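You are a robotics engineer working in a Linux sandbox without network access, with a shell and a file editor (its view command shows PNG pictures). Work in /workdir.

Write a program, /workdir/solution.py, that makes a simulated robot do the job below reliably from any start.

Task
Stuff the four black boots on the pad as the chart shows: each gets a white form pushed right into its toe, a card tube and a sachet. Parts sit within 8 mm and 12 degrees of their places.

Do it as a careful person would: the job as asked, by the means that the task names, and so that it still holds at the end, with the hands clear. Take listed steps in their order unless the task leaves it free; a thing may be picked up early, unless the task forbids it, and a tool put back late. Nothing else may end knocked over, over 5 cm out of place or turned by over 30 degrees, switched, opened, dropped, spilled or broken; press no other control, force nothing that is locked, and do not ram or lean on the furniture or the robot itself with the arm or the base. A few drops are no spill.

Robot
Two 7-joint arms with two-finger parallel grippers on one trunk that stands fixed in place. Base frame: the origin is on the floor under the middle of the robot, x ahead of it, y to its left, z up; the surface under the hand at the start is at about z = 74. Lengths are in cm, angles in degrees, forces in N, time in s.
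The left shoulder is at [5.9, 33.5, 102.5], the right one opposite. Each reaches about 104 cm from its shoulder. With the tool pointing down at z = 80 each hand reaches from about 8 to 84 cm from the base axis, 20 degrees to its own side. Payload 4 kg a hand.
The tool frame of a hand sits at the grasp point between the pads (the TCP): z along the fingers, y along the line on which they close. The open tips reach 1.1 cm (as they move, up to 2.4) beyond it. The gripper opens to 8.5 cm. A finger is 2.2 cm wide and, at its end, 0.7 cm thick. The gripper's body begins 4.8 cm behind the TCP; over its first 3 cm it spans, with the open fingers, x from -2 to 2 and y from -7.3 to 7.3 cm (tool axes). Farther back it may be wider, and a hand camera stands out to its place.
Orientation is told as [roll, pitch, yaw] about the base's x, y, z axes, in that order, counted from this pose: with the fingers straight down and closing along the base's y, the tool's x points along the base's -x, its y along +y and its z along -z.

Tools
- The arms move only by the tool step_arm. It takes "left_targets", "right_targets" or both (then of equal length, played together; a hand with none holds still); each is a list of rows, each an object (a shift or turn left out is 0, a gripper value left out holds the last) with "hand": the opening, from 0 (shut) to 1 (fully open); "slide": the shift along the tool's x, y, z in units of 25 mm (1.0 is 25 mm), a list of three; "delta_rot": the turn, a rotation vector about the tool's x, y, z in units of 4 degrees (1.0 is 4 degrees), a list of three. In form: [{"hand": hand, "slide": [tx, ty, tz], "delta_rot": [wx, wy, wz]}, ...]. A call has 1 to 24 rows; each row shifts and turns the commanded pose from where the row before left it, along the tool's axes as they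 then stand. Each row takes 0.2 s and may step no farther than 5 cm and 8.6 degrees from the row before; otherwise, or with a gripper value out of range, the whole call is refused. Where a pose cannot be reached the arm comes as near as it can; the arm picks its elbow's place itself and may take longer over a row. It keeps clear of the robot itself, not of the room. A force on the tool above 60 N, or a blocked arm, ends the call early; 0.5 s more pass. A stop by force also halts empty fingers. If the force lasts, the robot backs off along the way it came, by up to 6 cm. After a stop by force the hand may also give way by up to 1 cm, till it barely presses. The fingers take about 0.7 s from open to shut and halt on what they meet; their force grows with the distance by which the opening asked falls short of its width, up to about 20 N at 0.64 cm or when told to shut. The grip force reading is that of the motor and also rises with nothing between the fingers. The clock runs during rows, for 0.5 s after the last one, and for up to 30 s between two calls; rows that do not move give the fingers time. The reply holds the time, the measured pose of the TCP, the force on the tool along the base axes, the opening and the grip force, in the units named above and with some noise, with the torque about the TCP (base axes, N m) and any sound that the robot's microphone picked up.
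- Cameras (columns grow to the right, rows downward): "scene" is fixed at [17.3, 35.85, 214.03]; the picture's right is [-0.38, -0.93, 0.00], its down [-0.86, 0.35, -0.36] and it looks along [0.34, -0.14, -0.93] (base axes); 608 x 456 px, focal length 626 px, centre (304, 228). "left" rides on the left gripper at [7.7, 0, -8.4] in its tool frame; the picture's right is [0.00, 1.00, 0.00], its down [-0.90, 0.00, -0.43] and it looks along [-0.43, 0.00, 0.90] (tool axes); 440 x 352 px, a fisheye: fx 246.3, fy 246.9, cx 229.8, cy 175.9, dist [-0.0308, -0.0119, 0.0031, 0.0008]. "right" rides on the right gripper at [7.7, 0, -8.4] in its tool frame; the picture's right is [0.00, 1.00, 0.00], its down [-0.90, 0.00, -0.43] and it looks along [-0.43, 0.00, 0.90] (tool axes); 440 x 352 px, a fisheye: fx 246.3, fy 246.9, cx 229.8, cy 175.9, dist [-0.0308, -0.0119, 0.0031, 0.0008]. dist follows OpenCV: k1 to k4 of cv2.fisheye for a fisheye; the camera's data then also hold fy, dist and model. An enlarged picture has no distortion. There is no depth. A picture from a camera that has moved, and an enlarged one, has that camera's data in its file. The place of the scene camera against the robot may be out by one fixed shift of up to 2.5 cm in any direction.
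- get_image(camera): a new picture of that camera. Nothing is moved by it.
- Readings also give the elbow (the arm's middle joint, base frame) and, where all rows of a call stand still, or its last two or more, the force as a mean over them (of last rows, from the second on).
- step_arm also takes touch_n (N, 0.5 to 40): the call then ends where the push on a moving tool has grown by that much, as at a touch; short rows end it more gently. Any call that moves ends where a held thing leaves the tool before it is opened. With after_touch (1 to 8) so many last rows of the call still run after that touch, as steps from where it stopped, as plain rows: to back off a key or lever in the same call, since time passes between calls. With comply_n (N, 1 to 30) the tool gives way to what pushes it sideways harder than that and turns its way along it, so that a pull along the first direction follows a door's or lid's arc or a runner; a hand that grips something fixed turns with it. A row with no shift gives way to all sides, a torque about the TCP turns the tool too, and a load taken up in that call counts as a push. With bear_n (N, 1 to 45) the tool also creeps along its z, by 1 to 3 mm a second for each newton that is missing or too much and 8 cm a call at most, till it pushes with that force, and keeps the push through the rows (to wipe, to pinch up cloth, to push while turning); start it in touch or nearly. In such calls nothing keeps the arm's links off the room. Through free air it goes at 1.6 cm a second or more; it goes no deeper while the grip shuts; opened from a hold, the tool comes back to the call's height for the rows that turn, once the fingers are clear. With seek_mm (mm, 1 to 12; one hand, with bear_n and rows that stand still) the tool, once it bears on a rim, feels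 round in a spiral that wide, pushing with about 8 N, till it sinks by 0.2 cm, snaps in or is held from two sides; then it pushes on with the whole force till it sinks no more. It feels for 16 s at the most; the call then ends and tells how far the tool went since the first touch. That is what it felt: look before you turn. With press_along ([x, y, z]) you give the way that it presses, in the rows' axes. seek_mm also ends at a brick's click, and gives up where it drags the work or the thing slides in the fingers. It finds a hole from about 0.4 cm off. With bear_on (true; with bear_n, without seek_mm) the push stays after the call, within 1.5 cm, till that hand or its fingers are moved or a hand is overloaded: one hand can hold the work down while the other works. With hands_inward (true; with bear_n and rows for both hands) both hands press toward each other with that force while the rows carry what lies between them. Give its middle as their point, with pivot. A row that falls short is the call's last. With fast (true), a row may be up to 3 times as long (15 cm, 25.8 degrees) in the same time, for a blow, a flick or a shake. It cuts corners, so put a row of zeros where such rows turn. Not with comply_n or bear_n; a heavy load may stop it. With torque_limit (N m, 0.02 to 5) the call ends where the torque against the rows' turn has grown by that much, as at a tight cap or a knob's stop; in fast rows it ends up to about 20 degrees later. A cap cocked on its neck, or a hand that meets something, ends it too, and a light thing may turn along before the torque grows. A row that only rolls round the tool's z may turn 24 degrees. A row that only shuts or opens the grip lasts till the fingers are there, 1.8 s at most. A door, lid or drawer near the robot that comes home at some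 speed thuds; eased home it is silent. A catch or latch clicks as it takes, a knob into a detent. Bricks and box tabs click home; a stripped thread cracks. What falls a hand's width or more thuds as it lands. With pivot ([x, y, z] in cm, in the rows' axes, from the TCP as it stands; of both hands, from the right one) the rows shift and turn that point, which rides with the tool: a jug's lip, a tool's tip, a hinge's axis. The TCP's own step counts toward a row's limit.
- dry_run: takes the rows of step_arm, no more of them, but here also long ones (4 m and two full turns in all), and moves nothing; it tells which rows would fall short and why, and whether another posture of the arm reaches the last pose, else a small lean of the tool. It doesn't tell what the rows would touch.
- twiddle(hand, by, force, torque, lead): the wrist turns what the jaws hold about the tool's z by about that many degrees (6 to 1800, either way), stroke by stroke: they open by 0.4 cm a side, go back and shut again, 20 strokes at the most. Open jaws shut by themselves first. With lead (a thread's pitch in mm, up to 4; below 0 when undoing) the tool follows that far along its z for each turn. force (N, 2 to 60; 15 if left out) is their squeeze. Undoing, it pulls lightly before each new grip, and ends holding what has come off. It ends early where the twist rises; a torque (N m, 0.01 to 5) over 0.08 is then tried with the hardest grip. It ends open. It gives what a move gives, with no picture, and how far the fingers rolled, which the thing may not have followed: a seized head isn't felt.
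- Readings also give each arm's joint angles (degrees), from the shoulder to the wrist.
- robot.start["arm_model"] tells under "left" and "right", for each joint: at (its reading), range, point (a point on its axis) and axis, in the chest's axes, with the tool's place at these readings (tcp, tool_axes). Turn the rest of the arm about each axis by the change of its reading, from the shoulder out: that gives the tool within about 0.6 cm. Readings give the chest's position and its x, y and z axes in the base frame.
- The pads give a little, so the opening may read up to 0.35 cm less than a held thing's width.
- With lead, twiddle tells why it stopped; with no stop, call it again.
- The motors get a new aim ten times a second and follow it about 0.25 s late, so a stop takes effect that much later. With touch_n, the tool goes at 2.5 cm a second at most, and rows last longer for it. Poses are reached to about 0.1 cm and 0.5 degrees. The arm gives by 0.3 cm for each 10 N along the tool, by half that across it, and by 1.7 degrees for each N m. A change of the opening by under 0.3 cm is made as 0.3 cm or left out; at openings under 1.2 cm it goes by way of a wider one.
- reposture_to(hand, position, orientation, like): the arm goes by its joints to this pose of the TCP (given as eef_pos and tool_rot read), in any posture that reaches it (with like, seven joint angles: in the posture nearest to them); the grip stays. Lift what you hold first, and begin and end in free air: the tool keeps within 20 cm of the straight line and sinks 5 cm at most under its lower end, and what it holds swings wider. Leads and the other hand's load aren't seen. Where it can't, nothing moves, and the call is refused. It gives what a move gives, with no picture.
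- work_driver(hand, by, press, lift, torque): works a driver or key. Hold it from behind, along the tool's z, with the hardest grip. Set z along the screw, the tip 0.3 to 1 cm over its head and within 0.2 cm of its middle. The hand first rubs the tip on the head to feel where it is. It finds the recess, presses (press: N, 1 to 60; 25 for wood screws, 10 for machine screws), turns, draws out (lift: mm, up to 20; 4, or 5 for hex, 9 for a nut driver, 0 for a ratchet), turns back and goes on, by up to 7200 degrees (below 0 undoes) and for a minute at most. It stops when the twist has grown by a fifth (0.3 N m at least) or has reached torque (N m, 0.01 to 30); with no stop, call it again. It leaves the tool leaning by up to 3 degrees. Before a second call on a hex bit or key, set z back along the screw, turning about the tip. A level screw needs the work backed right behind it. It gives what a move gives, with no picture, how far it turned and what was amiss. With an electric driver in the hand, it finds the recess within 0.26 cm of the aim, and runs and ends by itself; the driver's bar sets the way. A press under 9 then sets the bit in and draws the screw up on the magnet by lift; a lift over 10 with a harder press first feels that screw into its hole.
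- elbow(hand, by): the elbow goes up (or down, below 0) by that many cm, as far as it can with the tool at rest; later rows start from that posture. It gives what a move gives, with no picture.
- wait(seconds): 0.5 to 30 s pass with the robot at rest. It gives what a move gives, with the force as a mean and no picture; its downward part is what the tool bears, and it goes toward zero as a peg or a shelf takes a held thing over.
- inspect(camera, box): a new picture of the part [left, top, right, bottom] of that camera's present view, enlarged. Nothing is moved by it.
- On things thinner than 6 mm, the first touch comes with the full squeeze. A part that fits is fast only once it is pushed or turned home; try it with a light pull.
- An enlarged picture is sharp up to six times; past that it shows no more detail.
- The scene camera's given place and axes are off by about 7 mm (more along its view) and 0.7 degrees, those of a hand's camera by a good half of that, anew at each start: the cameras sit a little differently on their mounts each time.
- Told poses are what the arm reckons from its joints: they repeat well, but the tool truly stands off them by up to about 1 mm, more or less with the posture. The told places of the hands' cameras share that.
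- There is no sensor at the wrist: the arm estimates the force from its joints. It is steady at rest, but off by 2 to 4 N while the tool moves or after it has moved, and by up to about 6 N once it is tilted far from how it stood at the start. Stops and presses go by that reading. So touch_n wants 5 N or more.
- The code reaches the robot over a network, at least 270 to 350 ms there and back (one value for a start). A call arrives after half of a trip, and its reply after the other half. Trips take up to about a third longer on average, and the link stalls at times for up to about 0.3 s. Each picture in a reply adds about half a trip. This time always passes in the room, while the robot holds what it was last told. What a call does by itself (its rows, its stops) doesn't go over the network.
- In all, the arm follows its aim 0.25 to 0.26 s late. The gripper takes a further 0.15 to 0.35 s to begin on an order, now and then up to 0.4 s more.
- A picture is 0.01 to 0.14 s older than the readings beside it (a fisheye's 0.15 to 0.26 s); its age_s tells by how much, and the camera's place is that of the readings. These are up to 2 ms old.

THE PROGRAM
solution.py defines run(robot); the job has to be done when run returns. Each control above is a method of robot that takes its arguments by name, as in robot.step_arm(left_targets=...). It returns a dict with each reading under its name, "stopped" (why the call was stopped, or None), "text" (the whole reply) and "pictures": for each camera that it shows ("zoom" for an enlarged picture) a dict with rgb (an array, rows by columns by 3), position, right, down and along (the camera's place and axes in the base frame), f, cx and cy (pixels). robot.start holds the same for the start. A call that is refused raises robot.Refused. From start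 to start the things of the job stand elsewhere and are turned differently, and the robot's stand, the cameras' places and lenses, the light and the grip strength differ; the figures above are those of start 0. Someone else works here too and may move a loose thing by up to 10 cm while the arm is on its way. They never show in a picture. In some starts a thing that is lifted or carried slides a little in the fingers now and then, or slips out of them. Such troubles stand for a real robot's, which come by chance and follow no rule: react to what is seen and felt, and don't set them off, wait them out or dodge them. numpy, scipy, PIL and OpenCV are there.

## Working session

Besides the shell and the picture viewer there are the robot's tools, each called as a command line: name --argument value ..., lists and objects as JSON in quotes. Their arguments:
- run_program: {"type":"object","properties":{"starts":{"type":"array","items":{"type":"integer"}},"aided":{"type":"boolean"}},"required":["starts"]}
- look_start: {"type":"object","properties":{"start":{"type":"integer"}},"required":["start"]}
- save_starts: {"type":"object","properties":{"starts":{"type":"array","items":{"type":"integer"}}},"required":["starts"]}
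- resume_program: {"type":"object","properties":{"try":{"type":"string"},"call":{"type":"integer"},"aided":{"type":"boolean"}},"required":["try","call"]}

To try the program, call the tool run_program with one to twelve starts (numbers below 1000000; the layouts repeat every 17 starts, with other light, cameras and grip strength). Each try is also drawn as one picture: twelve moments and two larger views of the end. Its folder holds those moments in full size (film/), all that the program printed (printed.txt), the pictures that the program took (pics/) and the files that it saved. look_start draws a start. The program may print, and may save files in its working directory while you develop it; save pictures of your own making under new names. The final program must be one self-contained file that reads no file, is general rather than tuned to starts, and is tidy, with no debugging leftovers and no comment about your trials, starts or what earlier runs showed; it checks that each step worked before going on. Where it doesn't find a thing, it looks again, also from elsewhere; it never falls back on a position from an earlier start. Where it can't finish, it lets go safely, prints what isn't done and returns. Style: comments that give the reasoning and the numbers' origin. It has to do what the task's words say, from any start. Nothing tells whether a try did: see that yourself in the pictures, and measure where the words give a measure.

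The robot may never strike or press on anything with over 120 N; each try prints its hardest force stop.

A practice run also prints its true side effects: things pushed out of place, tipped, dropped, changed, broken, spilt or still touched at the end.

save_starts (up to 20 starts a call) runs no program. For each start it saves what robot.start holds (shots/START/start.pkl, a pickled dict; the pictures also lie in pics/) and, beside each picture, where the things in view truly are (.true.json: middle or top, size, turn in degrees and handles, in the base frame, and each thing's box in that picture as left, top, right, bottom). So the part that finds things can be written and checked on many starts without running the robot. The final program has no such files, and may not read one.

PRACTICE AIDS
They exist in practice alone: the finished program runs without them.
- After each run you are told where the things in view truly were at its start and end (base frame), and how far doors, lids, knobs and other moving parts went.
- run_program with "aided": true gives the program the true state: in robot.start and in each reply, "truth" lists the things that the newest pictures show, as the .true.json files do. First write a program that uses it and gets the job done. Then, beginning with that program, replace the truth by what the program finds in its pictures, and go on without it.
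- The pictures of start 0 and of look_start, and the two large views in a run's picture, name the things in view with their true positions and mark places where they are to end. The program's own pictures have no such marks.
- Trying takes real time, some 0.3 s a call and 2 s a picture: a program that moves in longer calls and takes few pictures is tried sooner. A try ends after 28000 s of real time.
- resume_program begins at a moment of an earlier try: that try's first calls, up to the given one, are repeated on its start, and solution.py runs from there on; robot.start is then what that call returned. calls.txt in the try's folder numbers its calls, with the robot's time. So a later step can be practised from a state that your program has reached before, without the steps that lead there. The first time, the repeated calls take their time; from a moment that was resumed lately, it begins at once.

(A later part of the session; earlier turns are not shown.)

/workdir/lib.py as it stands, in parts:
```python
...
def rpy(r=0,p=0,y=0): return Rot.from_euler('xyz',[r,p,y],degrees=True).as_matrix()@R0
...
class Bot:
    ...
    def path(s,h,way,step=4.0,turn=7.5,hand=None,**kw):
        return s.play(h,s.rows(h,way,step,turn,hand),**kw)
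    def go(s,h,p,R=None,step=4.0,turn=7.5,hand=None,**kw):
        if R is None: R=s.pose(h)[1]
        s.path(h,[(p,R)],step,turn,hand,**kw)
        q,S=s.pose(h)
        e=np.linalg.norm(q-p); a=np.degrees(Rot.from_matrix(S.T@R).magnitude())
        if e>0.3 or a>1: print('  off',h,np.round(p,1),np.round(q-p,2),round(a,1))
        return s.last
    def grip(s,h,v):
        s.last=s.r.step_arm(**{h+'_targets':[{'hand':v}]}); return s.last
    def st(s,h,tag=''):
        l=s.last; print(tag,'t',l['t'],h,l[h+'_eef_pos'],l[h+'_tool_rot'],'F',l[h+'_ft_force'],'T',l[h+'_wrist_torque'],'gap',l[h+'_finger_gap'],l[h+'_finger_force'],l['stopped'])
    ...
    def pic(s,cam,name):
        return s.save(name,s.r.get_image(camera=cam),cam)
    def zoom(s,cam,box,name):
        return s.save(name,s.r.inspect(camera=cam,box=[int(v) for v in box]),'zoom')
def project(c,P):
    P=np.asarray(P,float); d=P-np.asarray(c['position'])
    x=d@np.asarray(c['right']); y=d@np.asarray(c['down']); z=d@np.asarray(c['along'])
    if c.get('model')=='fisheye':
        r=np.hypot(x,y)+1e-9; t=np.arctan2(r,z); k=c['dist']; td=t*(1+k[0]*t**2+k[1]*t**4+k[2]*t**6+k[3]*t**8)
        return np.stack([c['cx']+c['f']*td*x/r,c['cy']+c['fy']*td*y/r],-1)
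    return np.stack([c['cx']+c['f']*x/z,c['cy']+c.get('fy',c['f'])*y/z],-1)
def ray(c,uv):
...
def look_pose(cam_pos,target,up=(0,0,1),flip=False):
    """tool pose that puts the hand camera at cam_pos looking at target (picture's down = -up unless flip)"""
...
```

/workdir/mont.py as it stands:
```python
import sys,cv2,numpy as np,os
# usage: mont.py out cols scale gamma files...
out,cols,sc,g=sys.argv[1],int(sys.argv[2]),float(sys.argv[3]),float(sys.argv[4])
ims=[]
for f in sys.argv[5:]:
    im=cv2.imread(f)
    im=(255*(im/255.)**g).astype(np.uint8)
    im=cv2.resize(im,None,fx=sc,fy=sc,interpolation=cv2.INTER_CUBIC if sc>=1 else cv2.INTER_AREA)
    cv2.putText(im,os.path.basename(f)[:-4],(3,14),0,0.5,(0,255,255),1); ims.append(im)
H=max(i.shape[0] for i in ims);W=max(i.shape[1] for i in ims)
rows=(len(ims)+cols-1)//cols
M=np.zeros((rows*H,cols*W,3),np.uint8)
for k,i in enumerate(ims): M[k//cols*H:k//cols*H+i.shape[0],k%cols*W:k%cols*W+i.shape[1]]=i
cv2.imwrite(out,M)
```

run_program --starts '[0]' --aided true

```text
start 0: the program crashed; ended at 34 s after 32 calls; force stops 0; side effects: none; picture: runs/004_start0/film.png
truly, at the start (base frame, cm): marked boot pad middle [62.2, 16.5, 74.2], turned -90.0 degrees; left black boot middle [62.1, 34.7, 84.2], turned 0.0 degrees; right black boot middle [62.1, 23.5, 84.2], turned 0.0 degrees; left black boot middle [62.1, 9.5, 84.2], turned 0.0 degrees; right black boot middle [62.1, -1.7, 84.2], turned 0.0 degrees; white shoe form middle [50.1, 48.1, 78.9], turned 3.0 degrees; card tube middle [60.7, -14.5, 82.0], turned 77.0 degrees; silica gel sachet middle [44.3, -16.7, 77.1], turned -89.0 degrees; white shoe form middle [50.6, 61.2, 78.9], turned -5.0 degrees; card tube middle [70.3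, -31.4, 82.0], turned -39.0 degrees; silica gel sachet middle [44.4, -23.9, 77.1], turned -89.0 degrees; white shoe form middle [69.2, 47.6, 78.9], turned -1.0 degrees; card tube middle [71.9, -14.5, 82.0], turned 111.0 degrees; silica gel sachet middle [49.3, -16.6, 77.1], turned -89.0 degrees; white shoe form middle [79.7, 59.1, 78.9], turned 7.0 degrees; card tube middle [94.4, -15.7, 82.0], turned 95.0 degrees
truly, at the end (base frame, cm): marked boot pad middle [62.2, 16.5, 74.2], turned -90.0 degrees; left black boot middle [62.1, 34.7, 84.2], turned 0.0 degrees; right black boot middle [62.1, 23.5, 84.2], turned 0.0 degrees; left black boot middle [62.1, 9.5, 84.2], turned 0.0 degrees; right black boot middle [62.1, -1.7, 84.2], turned 0.0 degrees; white shoe form middle [50.1, 48.1, 78.9], turned 3.0 degrees; card tube middle [60.7, -14.5, 82.0], turned 77.0 degrees; silica gel sachet middle [44.3, -16.7, 77.1], turned -89.0 degrees; white shoe form middle [50.6, 61.2, 78.9], turned -5.0 degrees; card tube middle [70.3, -31.4, 82.0], turned -39.0 degrees; silica gel sachet middle [44.4, -23.9, 77.1], turned -89.0 degrees; white shoe form middle [69.2, 47.6, 78.9], turned -1.0 degrees; card tube middle [71.9, -14.5, 82.0], turned 111.0 degrees; silica gel sachet middle [49.3, -16.6, 77.1], turned -89.0 degrees; white shoe form middle [79.7, 59.1, 78.9], turned 7.0 degrees; card tube middle [94.4, -15.7, 82.0], turned 95.0 degrees
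 t 3.5 left [66.0, 17.01, 104.02] [-0.2, -34.6, -0.1] F [-1.4, -0.3, -0.7] T [-0.2, -0.49, -0.08] gap 8.52 0.0 None
  off left [53.9 61.2 97.1] [-2.22 -3.77  7.46] 13.3
f_top t 10.9 left [51.7, 57.43, 104.56] [0.2, 12.3, 0.2] F [-1.3, -1.0, 0.9] T [0.29, -0.49, -0.22] gap 8.52 0.0 None
f_back t 16.8 left [36.15, 61.15, 83.87] [-0.4, -57.2, 0.2] F [-1.0, 0.6, 1.7] T [-0.31, -0.06, -0.08] gap 8.52 0.1 None
f_back2 t 19.8 left [40.22, 61.28, 93.11] [0.0, -21.6, 0.1] F [-1.4, -0.1, 0.9] T [-0.08, -0.35, -0.19] gap 8.52 0.1 None
  off left [ 50  65 108] [-0.64 -0.4  -1.15] 1.5
  off left [ 48.1  73.4 101.5] [ 1.15 -8.82  5.27] 82.6
  off left [48.1 73.4 91.5] [ 1.09 -8.77 15.06] 82.0
f_side2 t 25.4 left [49.24, 64.59, 106.59] [0.1, -2.0, -0.7] F [-1.1, -0.4, 0.8] T [0.2, -0.39, -0.14] gap 8.52 0.0 None
  off left [ 60  70 105] [-10.39  -5.33   1.47] 0.1
  off left [ 78.1  72.7 100.1] [-28.38  -8.1    6.3 ] 94.2
  off left [78.1 72.7 85.1] [-28.18  -8.11  21.14] 93.5
f_side t 29.9 left [49.88, 64.63, 106.22] [-0.3, -2.9, -1.2] F [-1.4, 0.2, 1.4] T [-0.05, -0.4, -0.09] gap 8.52 0.0 None
  off left [ 60  65 108] [-9.58 -0.47 -1.72] 0.5
  off left [62.  56.7 98.3] [-11.53   7.64   7.89] 93.7
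b_side t 33.3 left [50.5, 64.38, 106.16] [-0.3, -3.5, -1.4] F [-1.5, -0.1, -0.6] T [-0.06, -0.51, -0.22] gap 8.52 0.0 None
Traceback (most recent call last):
  File "solution.py", line 28, in run
    view(b,'left',[62,68,100],[62.1,34.7,84],'b_side',100)
    ~~~~^^^^^^^^^^^^^^^^^^^^^^^^^^^^^^^^^^^^^^^^^^^^^^^^^^
  File "solution.py", line 8, in view
    b.zoom(h,box_around(c,tgt,half),name+'z')
    ~~~~~~^^^^^^^^^^^^^^^^^^^^^^^^^^^^^^^^^^^
  File "/workdir/lib.py", line 51, in zoom
    return s.save(name,s.r.inspect(camera=cam,box=[int(v) for v in box]),'zoom')
                       ~~~~~~~~~~~^^^^^^^^^^^^^^^^^^^^^^^^^^^^^^^^^^^^^^
Refused: -59 is not a number from 0 to 440
```

```bash
cd /workdir/runs/004_start0; python3 ../../mont.py ../../v/a.png 2 1.8 1 p1.png p2.png p3.png p4.png;  python3 ../../mont.py ../../v/b.png 3 1.2 1 f_top.png f_back.png f_back2.png f_topz.png f_backz.png f_back2z.png
```

```text
(no output)
```

View /workdir/v/a.png

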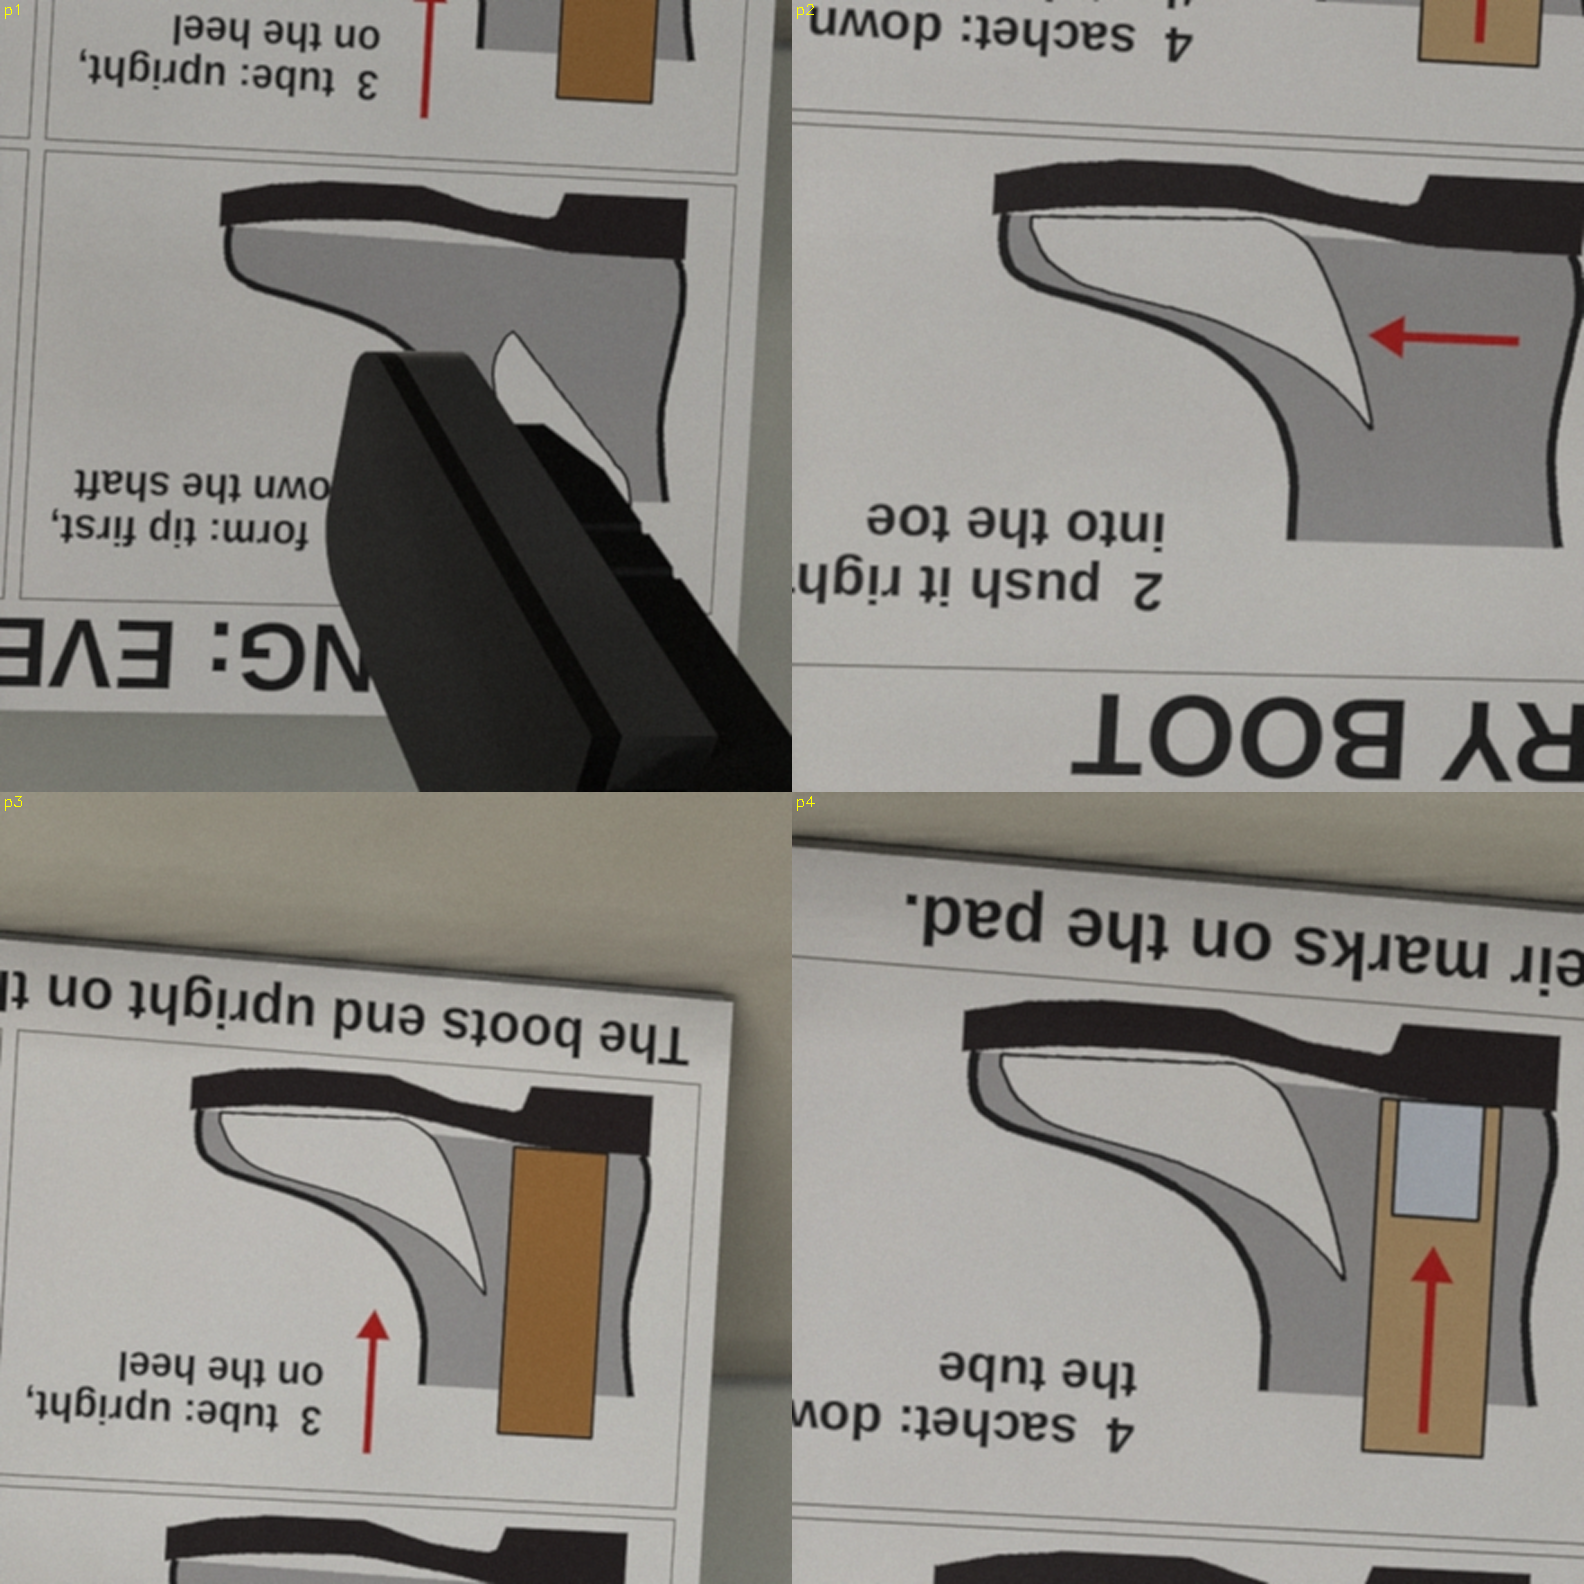

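View /workdir/v/b.png

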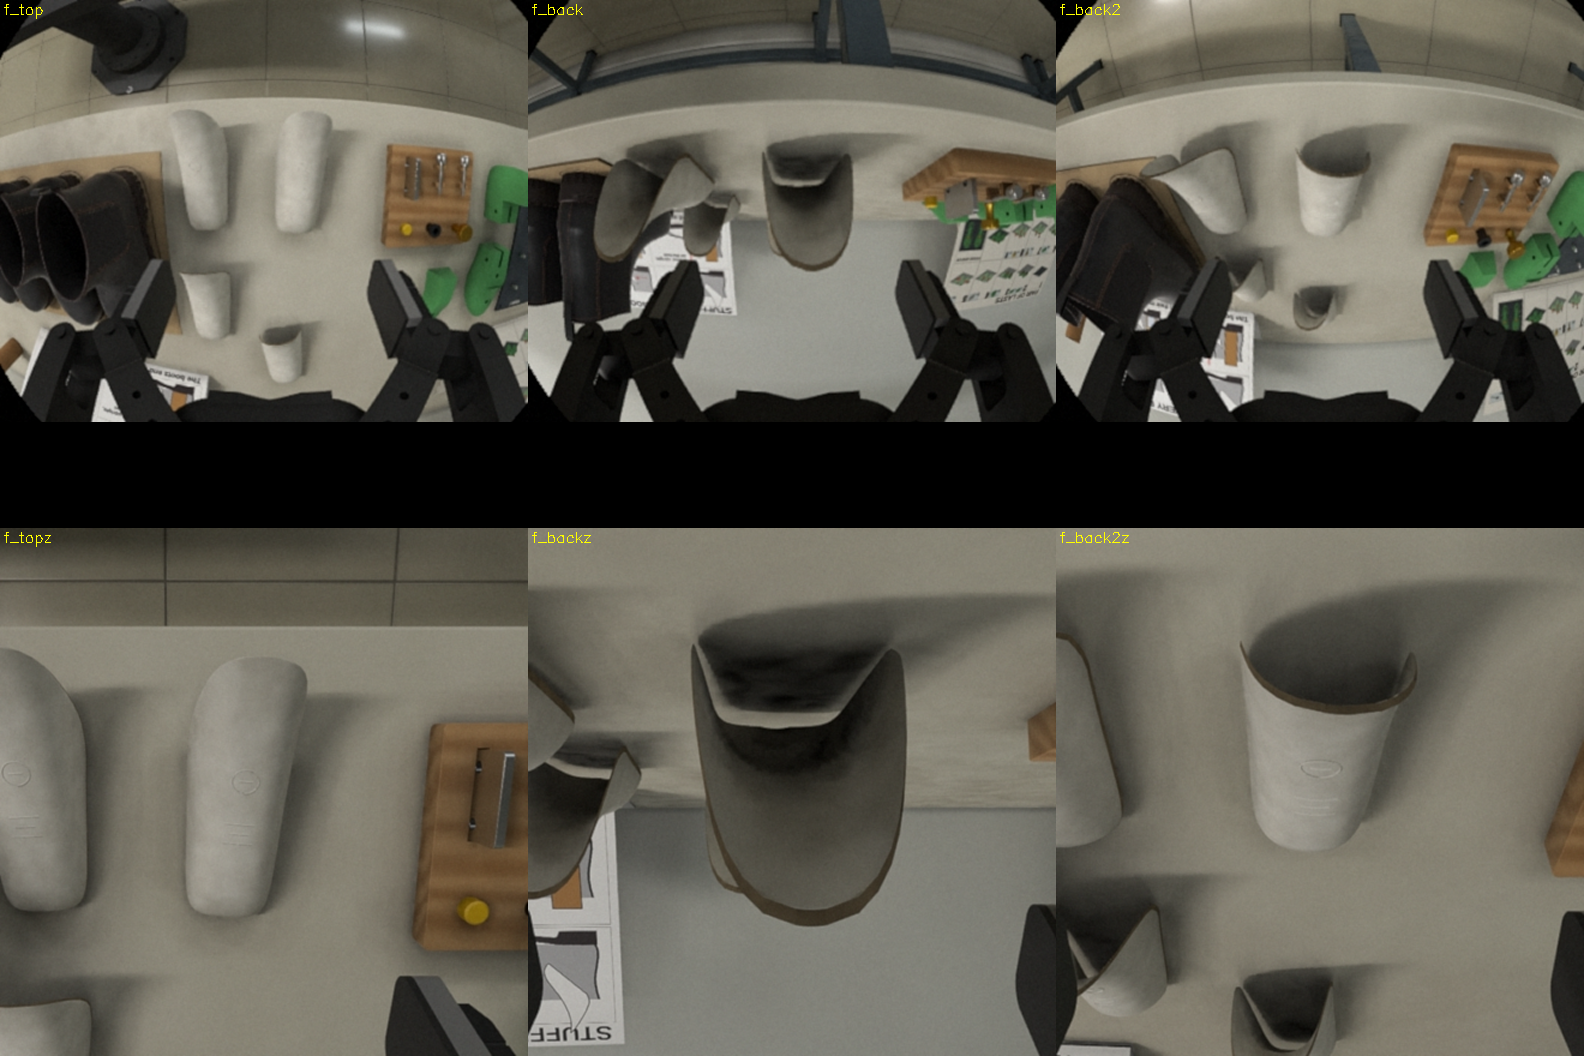

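```bash
cd /workdir; cat > rect.py <<'E'
from lib import *
c=pickle.load(open('runs/004_start0/p3.pkl','rb'))
# panel corners in montage (scale 1.8, offset 0,792)
pts=np.array([[18,1029],[701,1084],[675,1508],[-7,1476]],float); pts[:,1]-=792; pts=(pts+0.5)/1.8-0.5
r=ray(c,pts)
h=np.cross(np.cross(r[0],r[1]),np.cross(r[3],r[2])); h/=np.linalg.norm(h)
v=np.cross(np.cross(r[1],r[2]),np.cross(ray(c,(np.array([18,1029-792])+.5)/1.8-.5),ray(c,(np.array([0,1340-792])+.5)/1.8-.5))); v/=np.linalg.norm(v)
print(h,v,h@v)
# use two-view triangulation instead
a=pickle.load(open('runs/003_start0/chartz.pkl','rb')); b=pickle.load(open('runs/003_start0/chart2z.pkl','rb'))
s=cv2.SIFT_create(); 
def f(p): return s.detectAndCompute(cv2.resize(cv2.cvtColor(p['rgb'],cv2.COLOR_RGB2GRAY),None,fx=2,fy=2),None)
ka,da=f(a);kb,db=f(b)
m=[x for x,y in cv2.BFMatcher().knnMatch(da,db,k=2) if x.distance<0.7*y.distance]
A=np.array([ka[x.queryIdx].pt for x in m])/2-.25;B=np.array([kb[x.trainIdx].pt for x in m])/2-.25
H,inl=cv2.findHomography(A,B,cv2.RANSAC,1.0); A=A[inl[:,0]>0];B=B[inl[:,0]>0]
ra,rb=ray(a,A),ray(b,B); P=[]
for x,y in zip(ra,rb):
    t=np.linalg.lstsq(np.stack([x,-y],1),b['position']-a['position'],rcond=None)[0]; P.append(a['position']+t[0]*x)
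P=np.array(P); c0=P.mean(0); n=np.linalg.svd(P-c0)[2][2]; print(len(P),c0,n,np.std((P-c0)@n))
n*=np.sign(n[2])
ex=np.cross([0,0,1],n); ex/=np.linalg.norm(ex); ey=np.cross(n,ex); print(ex,ey)
for name in ['p1','p2','p3','p4']:
    c=pickle.load(open(f'runs/004_start0/{name}.pkl','rb'))
    d=ray(c,np.array([220.,220.])); o=c['position']+d*((c0-c['position'])@n)/(d@n)
    S=50; g=np.mgrid[0:1000,0:1100]; X=o+((g[1]-550)/S)[...,None]*ex-((g[0]-500)/S)[...,None]*ey
    uv=project(c,X).astype(np.float32)
    cv2.imwrite(f'v/r_{name}.png',cv2.remap(c['rgb'][...,::-1],uv[...,0],uv[...,1],cv2.INTER_CUBIC))
E
python3 rect.py; python3 mont.py v/a.png 2 0.8 1 v/r_p1.png v/r_p2.png v/r_p3.png v/r_p4.png
```

```text
[-0.12666906 -0.99179646  0.01716759] [-0.50060694  0.05402654 -0.86398717] -0.0050044945522212695
162 [90.90629595 19.51751868 85.75853071] [-0.86841458  0.03663685  0.49448342] 1.9058925793269461
[-0.04215071 -0.99911126  0.        ] [ 0.49404396 -0.02084283  0.86918706]
```

View /workdir/v/r_p4.png

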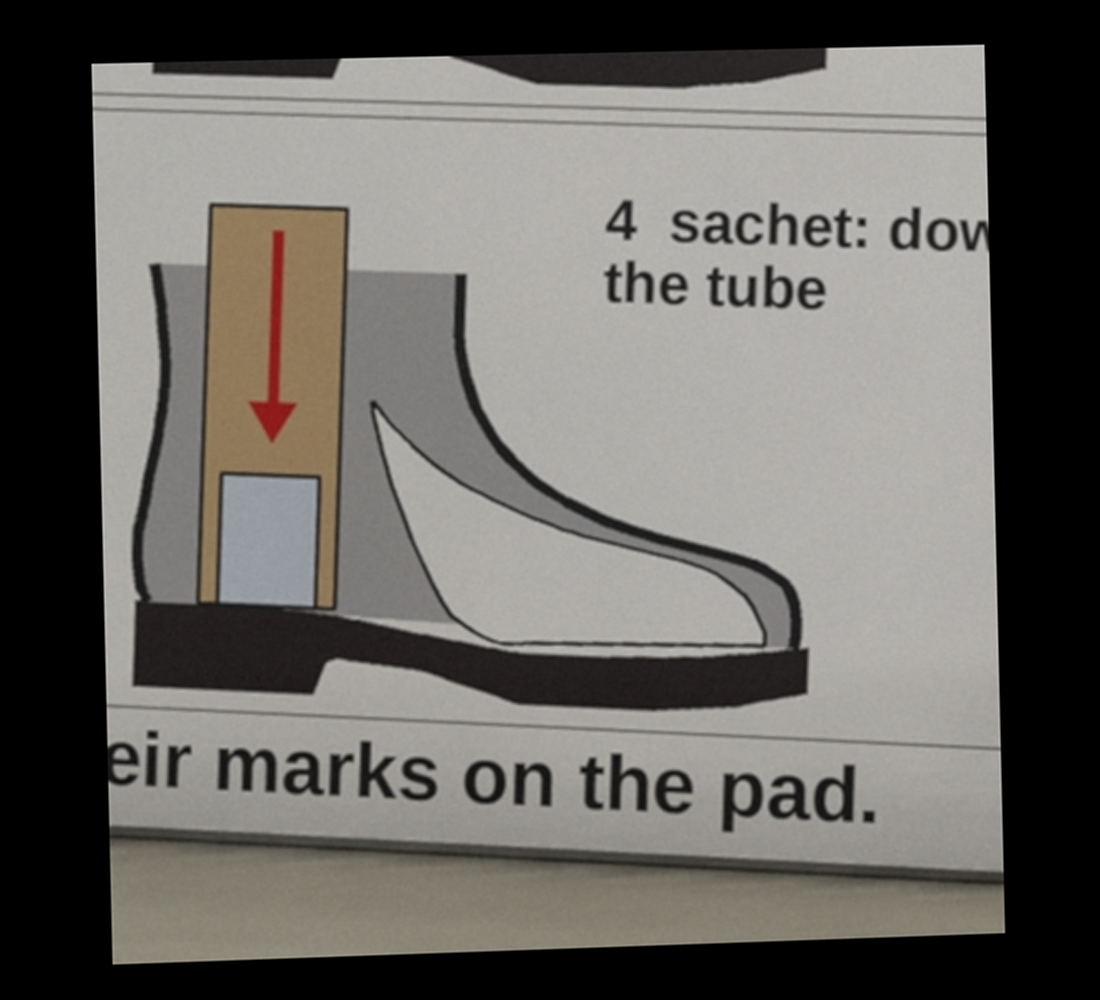

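```bash
cd /workdir; cat > rect2.py <<'E'
from lib import *
ex=np.array([-0.12666906,-0.99179646,0.0]); ex/=np.linalg.norm(ex)
ey=np.array([0.5006,-0.054,0.864]); ey-=ex*(ey@ex); ey/=np.linalg.norm(ey); n=np.cross(ex,ey)
c0=np.array([90.9,19.5,85.76])
c=pickle.load(open('runs/004_start0/p4.pkl','rb'))
def m2p(p): p=np.array(p,float)-792; return (p+.5)/1.8-.5
# tube corners (bottom-heel side, bottom-toe side, top-toe, top-heel)
src=m2p([[1501.5,1107],[1381.5,1098.5],[1362.5,1450.5],[1483,1457]])
d=ray(c,src); X=c['position']+d*(((c0-c['position'])@n)/(d@n))[:,None]
q=np.stack([(X-X[0])@ex,(X-X[0])@ey],1); print(q)
ang=np.arctan2(q[3,0]+q[2,0]-q[1,0],q[3,1]+q[2,1]-q[1,1]); print(np.degrees(ang))
k=np.linalg.norm(q[3])/16; print('scale',k, np.linalg.norm(q[1])/k)
ex2=np.cos(ang)*ex-np.sin(ang)*ey; ey2=np.sin(ang)*ex+np.cos(ang)*ey
S=50; g=np.mgrid[0:1100,0:1500]
u=g[1]/S-4; w=17.5-g[0]/S
P=X[0]+k*(u[...,None]*ex2+w[...,None]*ey2)
uv=project(c,P).astype(np.float32)
im=cv2.remap(c['rgb'][...,::-1],uv[...,0],uv[...,1],cv2.INTER_CUBIC); cv2.imwrite('v/section_raw.png',im)
for i in range(-4,27):
    cv2.line(im,((i+4)*S,0),((i+4)*S,1100),(255,128,0),1); cv2.putText(im,str(i),((i+4)*S+2,12),0,0.45,(0,0,255))
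for j in range(-4,18):
    y=int((17.5-j)*S); cv2.line(im,(0,y),(1500,y),(255,128,0),1); cv2.putText(im,str(j),(2,y-2),0,0.45,(0,0,255))
cv2.imwrite('v/a.png',im)
E
python3 rect2.py
```

```text
[[ 0.          0.        ]
 [ 2.7510352   0.04573065]
 [ 2.65122138  7.99381035]
 [-0.11329838  7.9576037 ]]
-0.767631207613545
scale 0.49740063829732484 5.53158771631703
```

View /workdir/v/a.png

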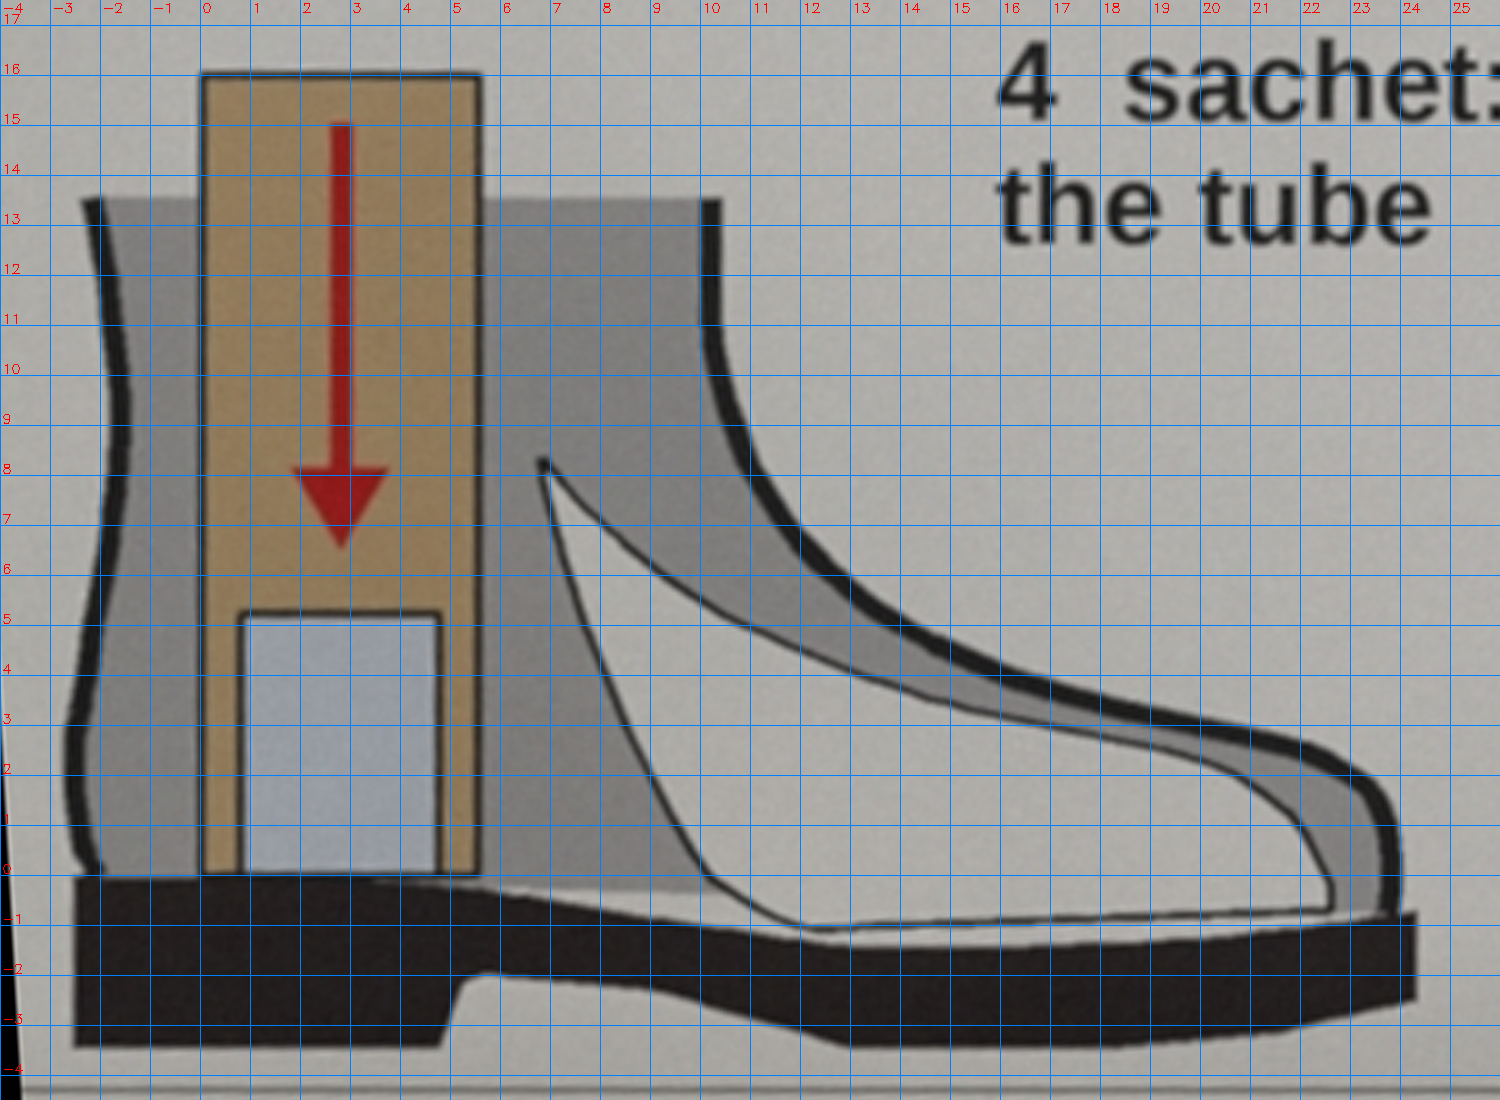

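```bash
cd /workdir; python3 -m pip list 2>/dev/null | head -50; which gcc g++ cc; python3 --version
```

```text
Python 3.13.15which: no gcc in (/usr/local/sbin:/usr/local/bin:/usr/sbin:/usr/bin:/sbin:/bin)
which: no g++ in (/usr/local/sbin:/usr/local/bin:/usr/sbin:/usr/bin:/sbin:/bin)
which: no cc in (/usr/local/sbin:/usr/local/bin:/usr/sbin:/usr/bin:/sbin:/bin)
```

```bash
cd /workdir; python3 - <<'E'
import importlib
for m in ['mujoco','torch','sklearn','skimage','matplotlib','numba','trimesh','shapely']:
    try: importlib.import_module(m); print(m,'ok')
    except Exception as e: print(m,'no')
E
cat >> lib.py <<'E'
class Kin:
    def __init__(s,start,h):
        m=start['arm_model'][h]; c=np.array(start['chest position']); A=np.array(start['chest axes']).T
        s.at=np.array(m['at']); s.rng=np.array(m['range']); s.pt=np.array(m['point'])@A.T+c; s.ax=np.array(m['axis'])@A.T
        s.ax/=np.linalg.norm(s.ax,axis=1,keepdims=True)
        s.tcp=A@m['tcp']+c; s.R=Rot.from_matrix(A@np.array(m['tool_axes']).T).as_matrix()
    def fk(s,q):
        Rs=Rot.from_rotvec(s.ax*np.radians(np.array(q)-s.at)[:,None]).as_matrix()
        R=np.eye(3);t=np.zeros(3);P=[];Ax=[]
        for i in range(7):
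            P.append(R@s.pt[i]+t);Ax.append(R@s.ax[i])
            t=t+R@(s.pt[i]-Rs[i]@s.pt[i]);R=R@Rs[i]
        return R@s.tcp+t,R@s.R,np.array(P),np.array(Ax)
    def ik(s,q,p,R,it=30):
        q=np.array(q,float)
        for _ in range(it):
            a,B,P,Ax=s.fk(q)
            e=np.r_[p-a,30*Rot.from_matrix(R@B.T).as_rotvec()]
            if np.linalg.norm(e)<0.01: break
            J=np.vstack([np.cross(Ax,a-P).T,30*Ax.T])
            dq=np.degrees(J.T@np.linalg.solve(J@J.T+1*np.eye(6),e))
            dq*=min(1,15/np.abs(dq).max())
            q=np.clip(q+dq,s.rng[:,0],s.rng[:,1])
        return q,np.linalg.norm(e)
E
cat > solution.py <<'E'
import sys; sys.path.insert(0,'/workdir')
from lib import *
def clip(box): return [max(0,box[0]),max(0,box[1]),min(440,box[2]),min(352,box[3])]
def view(b,h,cam,tgt,name,half,up=(0,0,1),flip=True,via=None):
    p,R=look_pose(np.array(cam,float),tgt,up,flip)
    if via is not None: b.go(h,p+np.array(via),R)
    r=b.go(h,p,R); b.st(h,name); print(r[h+'_joint angles'])
    c=b.pic(h,name)
    u,v=project(c,tgt)
    b.zoom(h,clip([u-half,v-half,u+half,v+half]),name+'z')
    return c
def run(robot):
    b=Bot(robot)
    b.go('right',[45,-25,115],rpy())
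    b.go('left',[40,23.5,110],rpy(0,-30,0))
    view(b,'left',[20,23.5,88],[55,23.5,85],'b_back',80)
    view(b,'left',[20,34.7,88],[55,34.7,85],'b_back2',80)
    b.go('left',[40,23.5,110],rpy(0,-30,0))
    for i,y in enumerate([23.5,34.7]):
        b.go('left',[62.5,y,104],rpy(0,0,0)); c=b.pic('left',f'b_top{i}')
        u,v=project(c,[55.2,y,91.3]); b.zoom('left',clip([u-85,v-85,u+85,v+85]),f'b_top{i}z')
    b.go('left',[58,61.2,100],rpy(0,0,0)); c=b.pic('left','f_top')
    u,v=project(c,[50.6,61.2,78]); b.zoom('left',clip([u-80,v-80,u+80,v+80]),'f_topz')
    b.go('left',[50,50,105],rpy(0,0,90))
    view(b,'left',[50.6,45,105],[50.6,61.2,78],'f_side0',80)
    b.go('left',[50,60,105],rpy(0,0,180))
    b.go('left',[50,70,105],rpy(0,0,270))
    view(b,'left',[50.6,86,92],[50.6,61.2,78],'f_side1',85)
    b.go('left',[50,70,108],rpy(0,0,270))
    b.go('left',[50,55,108],rpy(0,0,180))
    b.go('left',[45,30,112],rpy(0,0,90))
    b.go('left',[45,10,112],rpy(0,0,90)); b.st('left')
    b.go('right',[45,-25,115],rpy(0,0,90))
    b.grip('left',0)
    view(b,'right',[45,-22,117],[45,10,117],'g_closed',75)
    b.grip('left',0.25)
    view(b,'right',[45,-22,117],[45,10,117],'g_25',75)
    b.grip('left',0)
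    b.go('left',[45,10,112],rpy(0,0,180)); b.st('left')
    view(b,'right',[45,-22,117],[45,10,117],'g_side',85)
E
```

```text
mujoco ok
torch no
sklearn no
skimage no
matplotlib no
numba no
trimesh no
shapely no
```

run_program --starts '[0]' --aided true

```text
start 0: the program ran to its end; ended at 69 s after 45 calls; force stops 0; side effects: none; picture: runs/005_start0/film.png
truly, at the start (base frame, cm): marked boot pad middle [62.2, 16.5, 74.2], turned -90.0 degrees; left black boot middle [62.1, 34.7, 84.2], turned 0.0 degrees; right black boot middle [62.1, 23.5, 84.2], turned 0.0 degrees; left black boot middle [62.1, 9.5, 84.2], turned 0.0 degrees; right black boot middle [62.1, -1.7, 84.2], turned 0.0 degrees; white shoe form middle [50.1, 48.1, 78.9], turned 3.0 degrees; card tube middle [60.7, -14.5, 82.0], turned 77.0 degrees; silica gel sachet middle [44.3, -16.7, 77.1], turned -89.0 degrees; white shoe form middle [50.6, 61.2, 78.9], turned -5.0 degrees; card tube middle [70.3, -31.4, 82.0], turned -39.0 degrees; silica gel sachet middle [44.4, -23.9, 77.1], turned -89.0 degrees; white shoe form middle [69.2, 47.6, 78.9], turned -1.0 degrees; card tube middle [71.9, -14.5, 82.0], turned 111.0 degrees; silica gel sachet middle [49.3, -16.6, 77.1], turned -89.0 degrees; white shoe form middle [79.7, 59.1, 78.9], turned 7.0 degrees; card tube middle [94.4, -15.7, 82.0], turned 95.0 degrees
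truly, at the end (base frame, cm): marked boot pad middle [62.2, 16.5, 74.2], turned -90.0 degrees; left black boot middle [62.1, 34.7, 84.2], turned 0.0 degrees; right black boot middle [62.1, 23.5, 84.2], turned 0.0 degrees; left black boot middle [62.1, 9.5, 84.2], turned 0.0 degrees; right black boot middle [62.1, -1.7, 84.2], turned 0.0 degrees; white shoe form middle [50.1, 48.1, 78.9], turned 3.0 degrees; card tube middle [60.7, -14.5, 82.0], turned 77.0 degrees; silica gel sachet middle [44.3, -16.7, 77.1], turned -89.0 degrees; white shoe form middle [50.6, 61.2, 78.9], turned -5.0 degrees; card tube middle [70.3, -31.4, 82.0], turned -39.0 degrees; silica gel sachet middle [44.4, -23.9, 77.1], turned -89.0 degrees; white shoe form middle [69.2, 47.6, 78.9], turned -1.0 degrees; card tube middle [71.9, -14.5, 82.0], turned 111.0 degrees; silica gel sachet middle [49.3, -16.6, 77.1], turned -89.0 degrees; white shoe form middle [79.7, 59.1, 78.9], turned 7.0 degrees; card tube middle [94.4, -15.7, 82.0], turned 95.0 degrees
  off left [31.1 23.5 90.4] [ 4.54  0.02 10.08] 15.3
b_back t 4.8 left [35.68, 23.52, 100.46] [0.0, -44.2, 0.2] F [-0.4, 0.1, 0.2] T [-0.19, -0.24, -0.17] gap 8.52 0.1 None
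[-23.2, -26.9, -42.6, 145.0, -8.0, 13.5, 163.8]
  off left [31.1 34.7 90.4] [  4.58 -11.12  10.13] 15.3
b_back2 t 7.3 left [35.72, 23.58, 100.51] [-0.1, -44.2, 0.3] F [-0.5, 1.2, 1.3] T [-0.31, -0.12, -0.16] gap 8.52 0.0 None
[-24.7, -27.5, -42.6, 145.0, -13.9, 13.9, 170.4]
f_side0 t 26.3 left [50.49, 53.41, 97.27] [0.1, -5.3, 90.0] F [-1.4, -1.2, 2.6] T [0.11, -0.46, -0.04] gap 8.52 0.0 None
[-60.0, 50.0, -79.5, 84.4, 54.1, 87.5, 70.8]
  off left [50.6 74.9 89.5] [-0.17 -0.99  2.73] 6.9
f_side1 t 36.9 left [50.43, 73.88, 92.26] [0.0, -28.1, -90.2] F [-1.5, -0.4, 1.7] T [-0.12, -0.51, 0.21] gap 8.52 0.1 None
[-53.4, 72.5, -25.3, 11.4, 3.8, 117.5, -47.5]
 t 48.6 left [45.04, 9.95, 112.02] [0.0, -0.3, 90.2] F [-1.7, 0.4, 1.5] T [-0.15, -0.45, -0.11] gap 8.52 0.1 None
  off right [ 45 -25 115] [-0.12  0.04 -0.18] 32.2
g_closed t 56.5 right [44.82, -10.98, 120.34] [0.2, -64.5, 89.6] F [-1.1, -2.4, 0.4] T [0.53, -0.24, 0.06] gap 8.52 0.1 None
[-8.7, 90.2, -175.6, 95.4, 79.9, 110.3, 175.1]
g_25 t 60.3 right [44.82, -10.99, 120.33] [0.1, -64.4, 89.6] F [-1.2, -2.4, 0.5] T [0.5, -0.26, 0.04] gap 8.52 0.1 None
[-8.7, 90.1, -175.4, 95.4, 79.9, 110.2, 175.1]
 t 66.5 left [44.94, 9.96, 112.03] [0.4, 0.0, 179.8] F [-1.0, -1.1, 0.5] T [0.0, -0.3, -0.18] gap 0.0 15.7 None
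g_side t 67.9 right [44.88, -11.14, 120.34] [0.1, -64.4, 89.6] F [-1.2, -1.2, 0.2] T [0.45, -0.16, -0.11] gap 8.52 0.0 None
[-8.9, 90.1, -175.5, 95.3, 79.8, 110.3, 175.2]
```

```bash
cd /workdir/runs/005_start0; python3 ../../mont.py ../../v/a.png 3 1.25 0.65 b_backz.png b_top0z.png b_top1z.png f_topz.png f_side0z.png f_side1z.png g_closedz.png g_25z.png g_sidez.png; python3 -c "import mujoco; print(mujoco.__version__)"
```

```text
3.10.0
```

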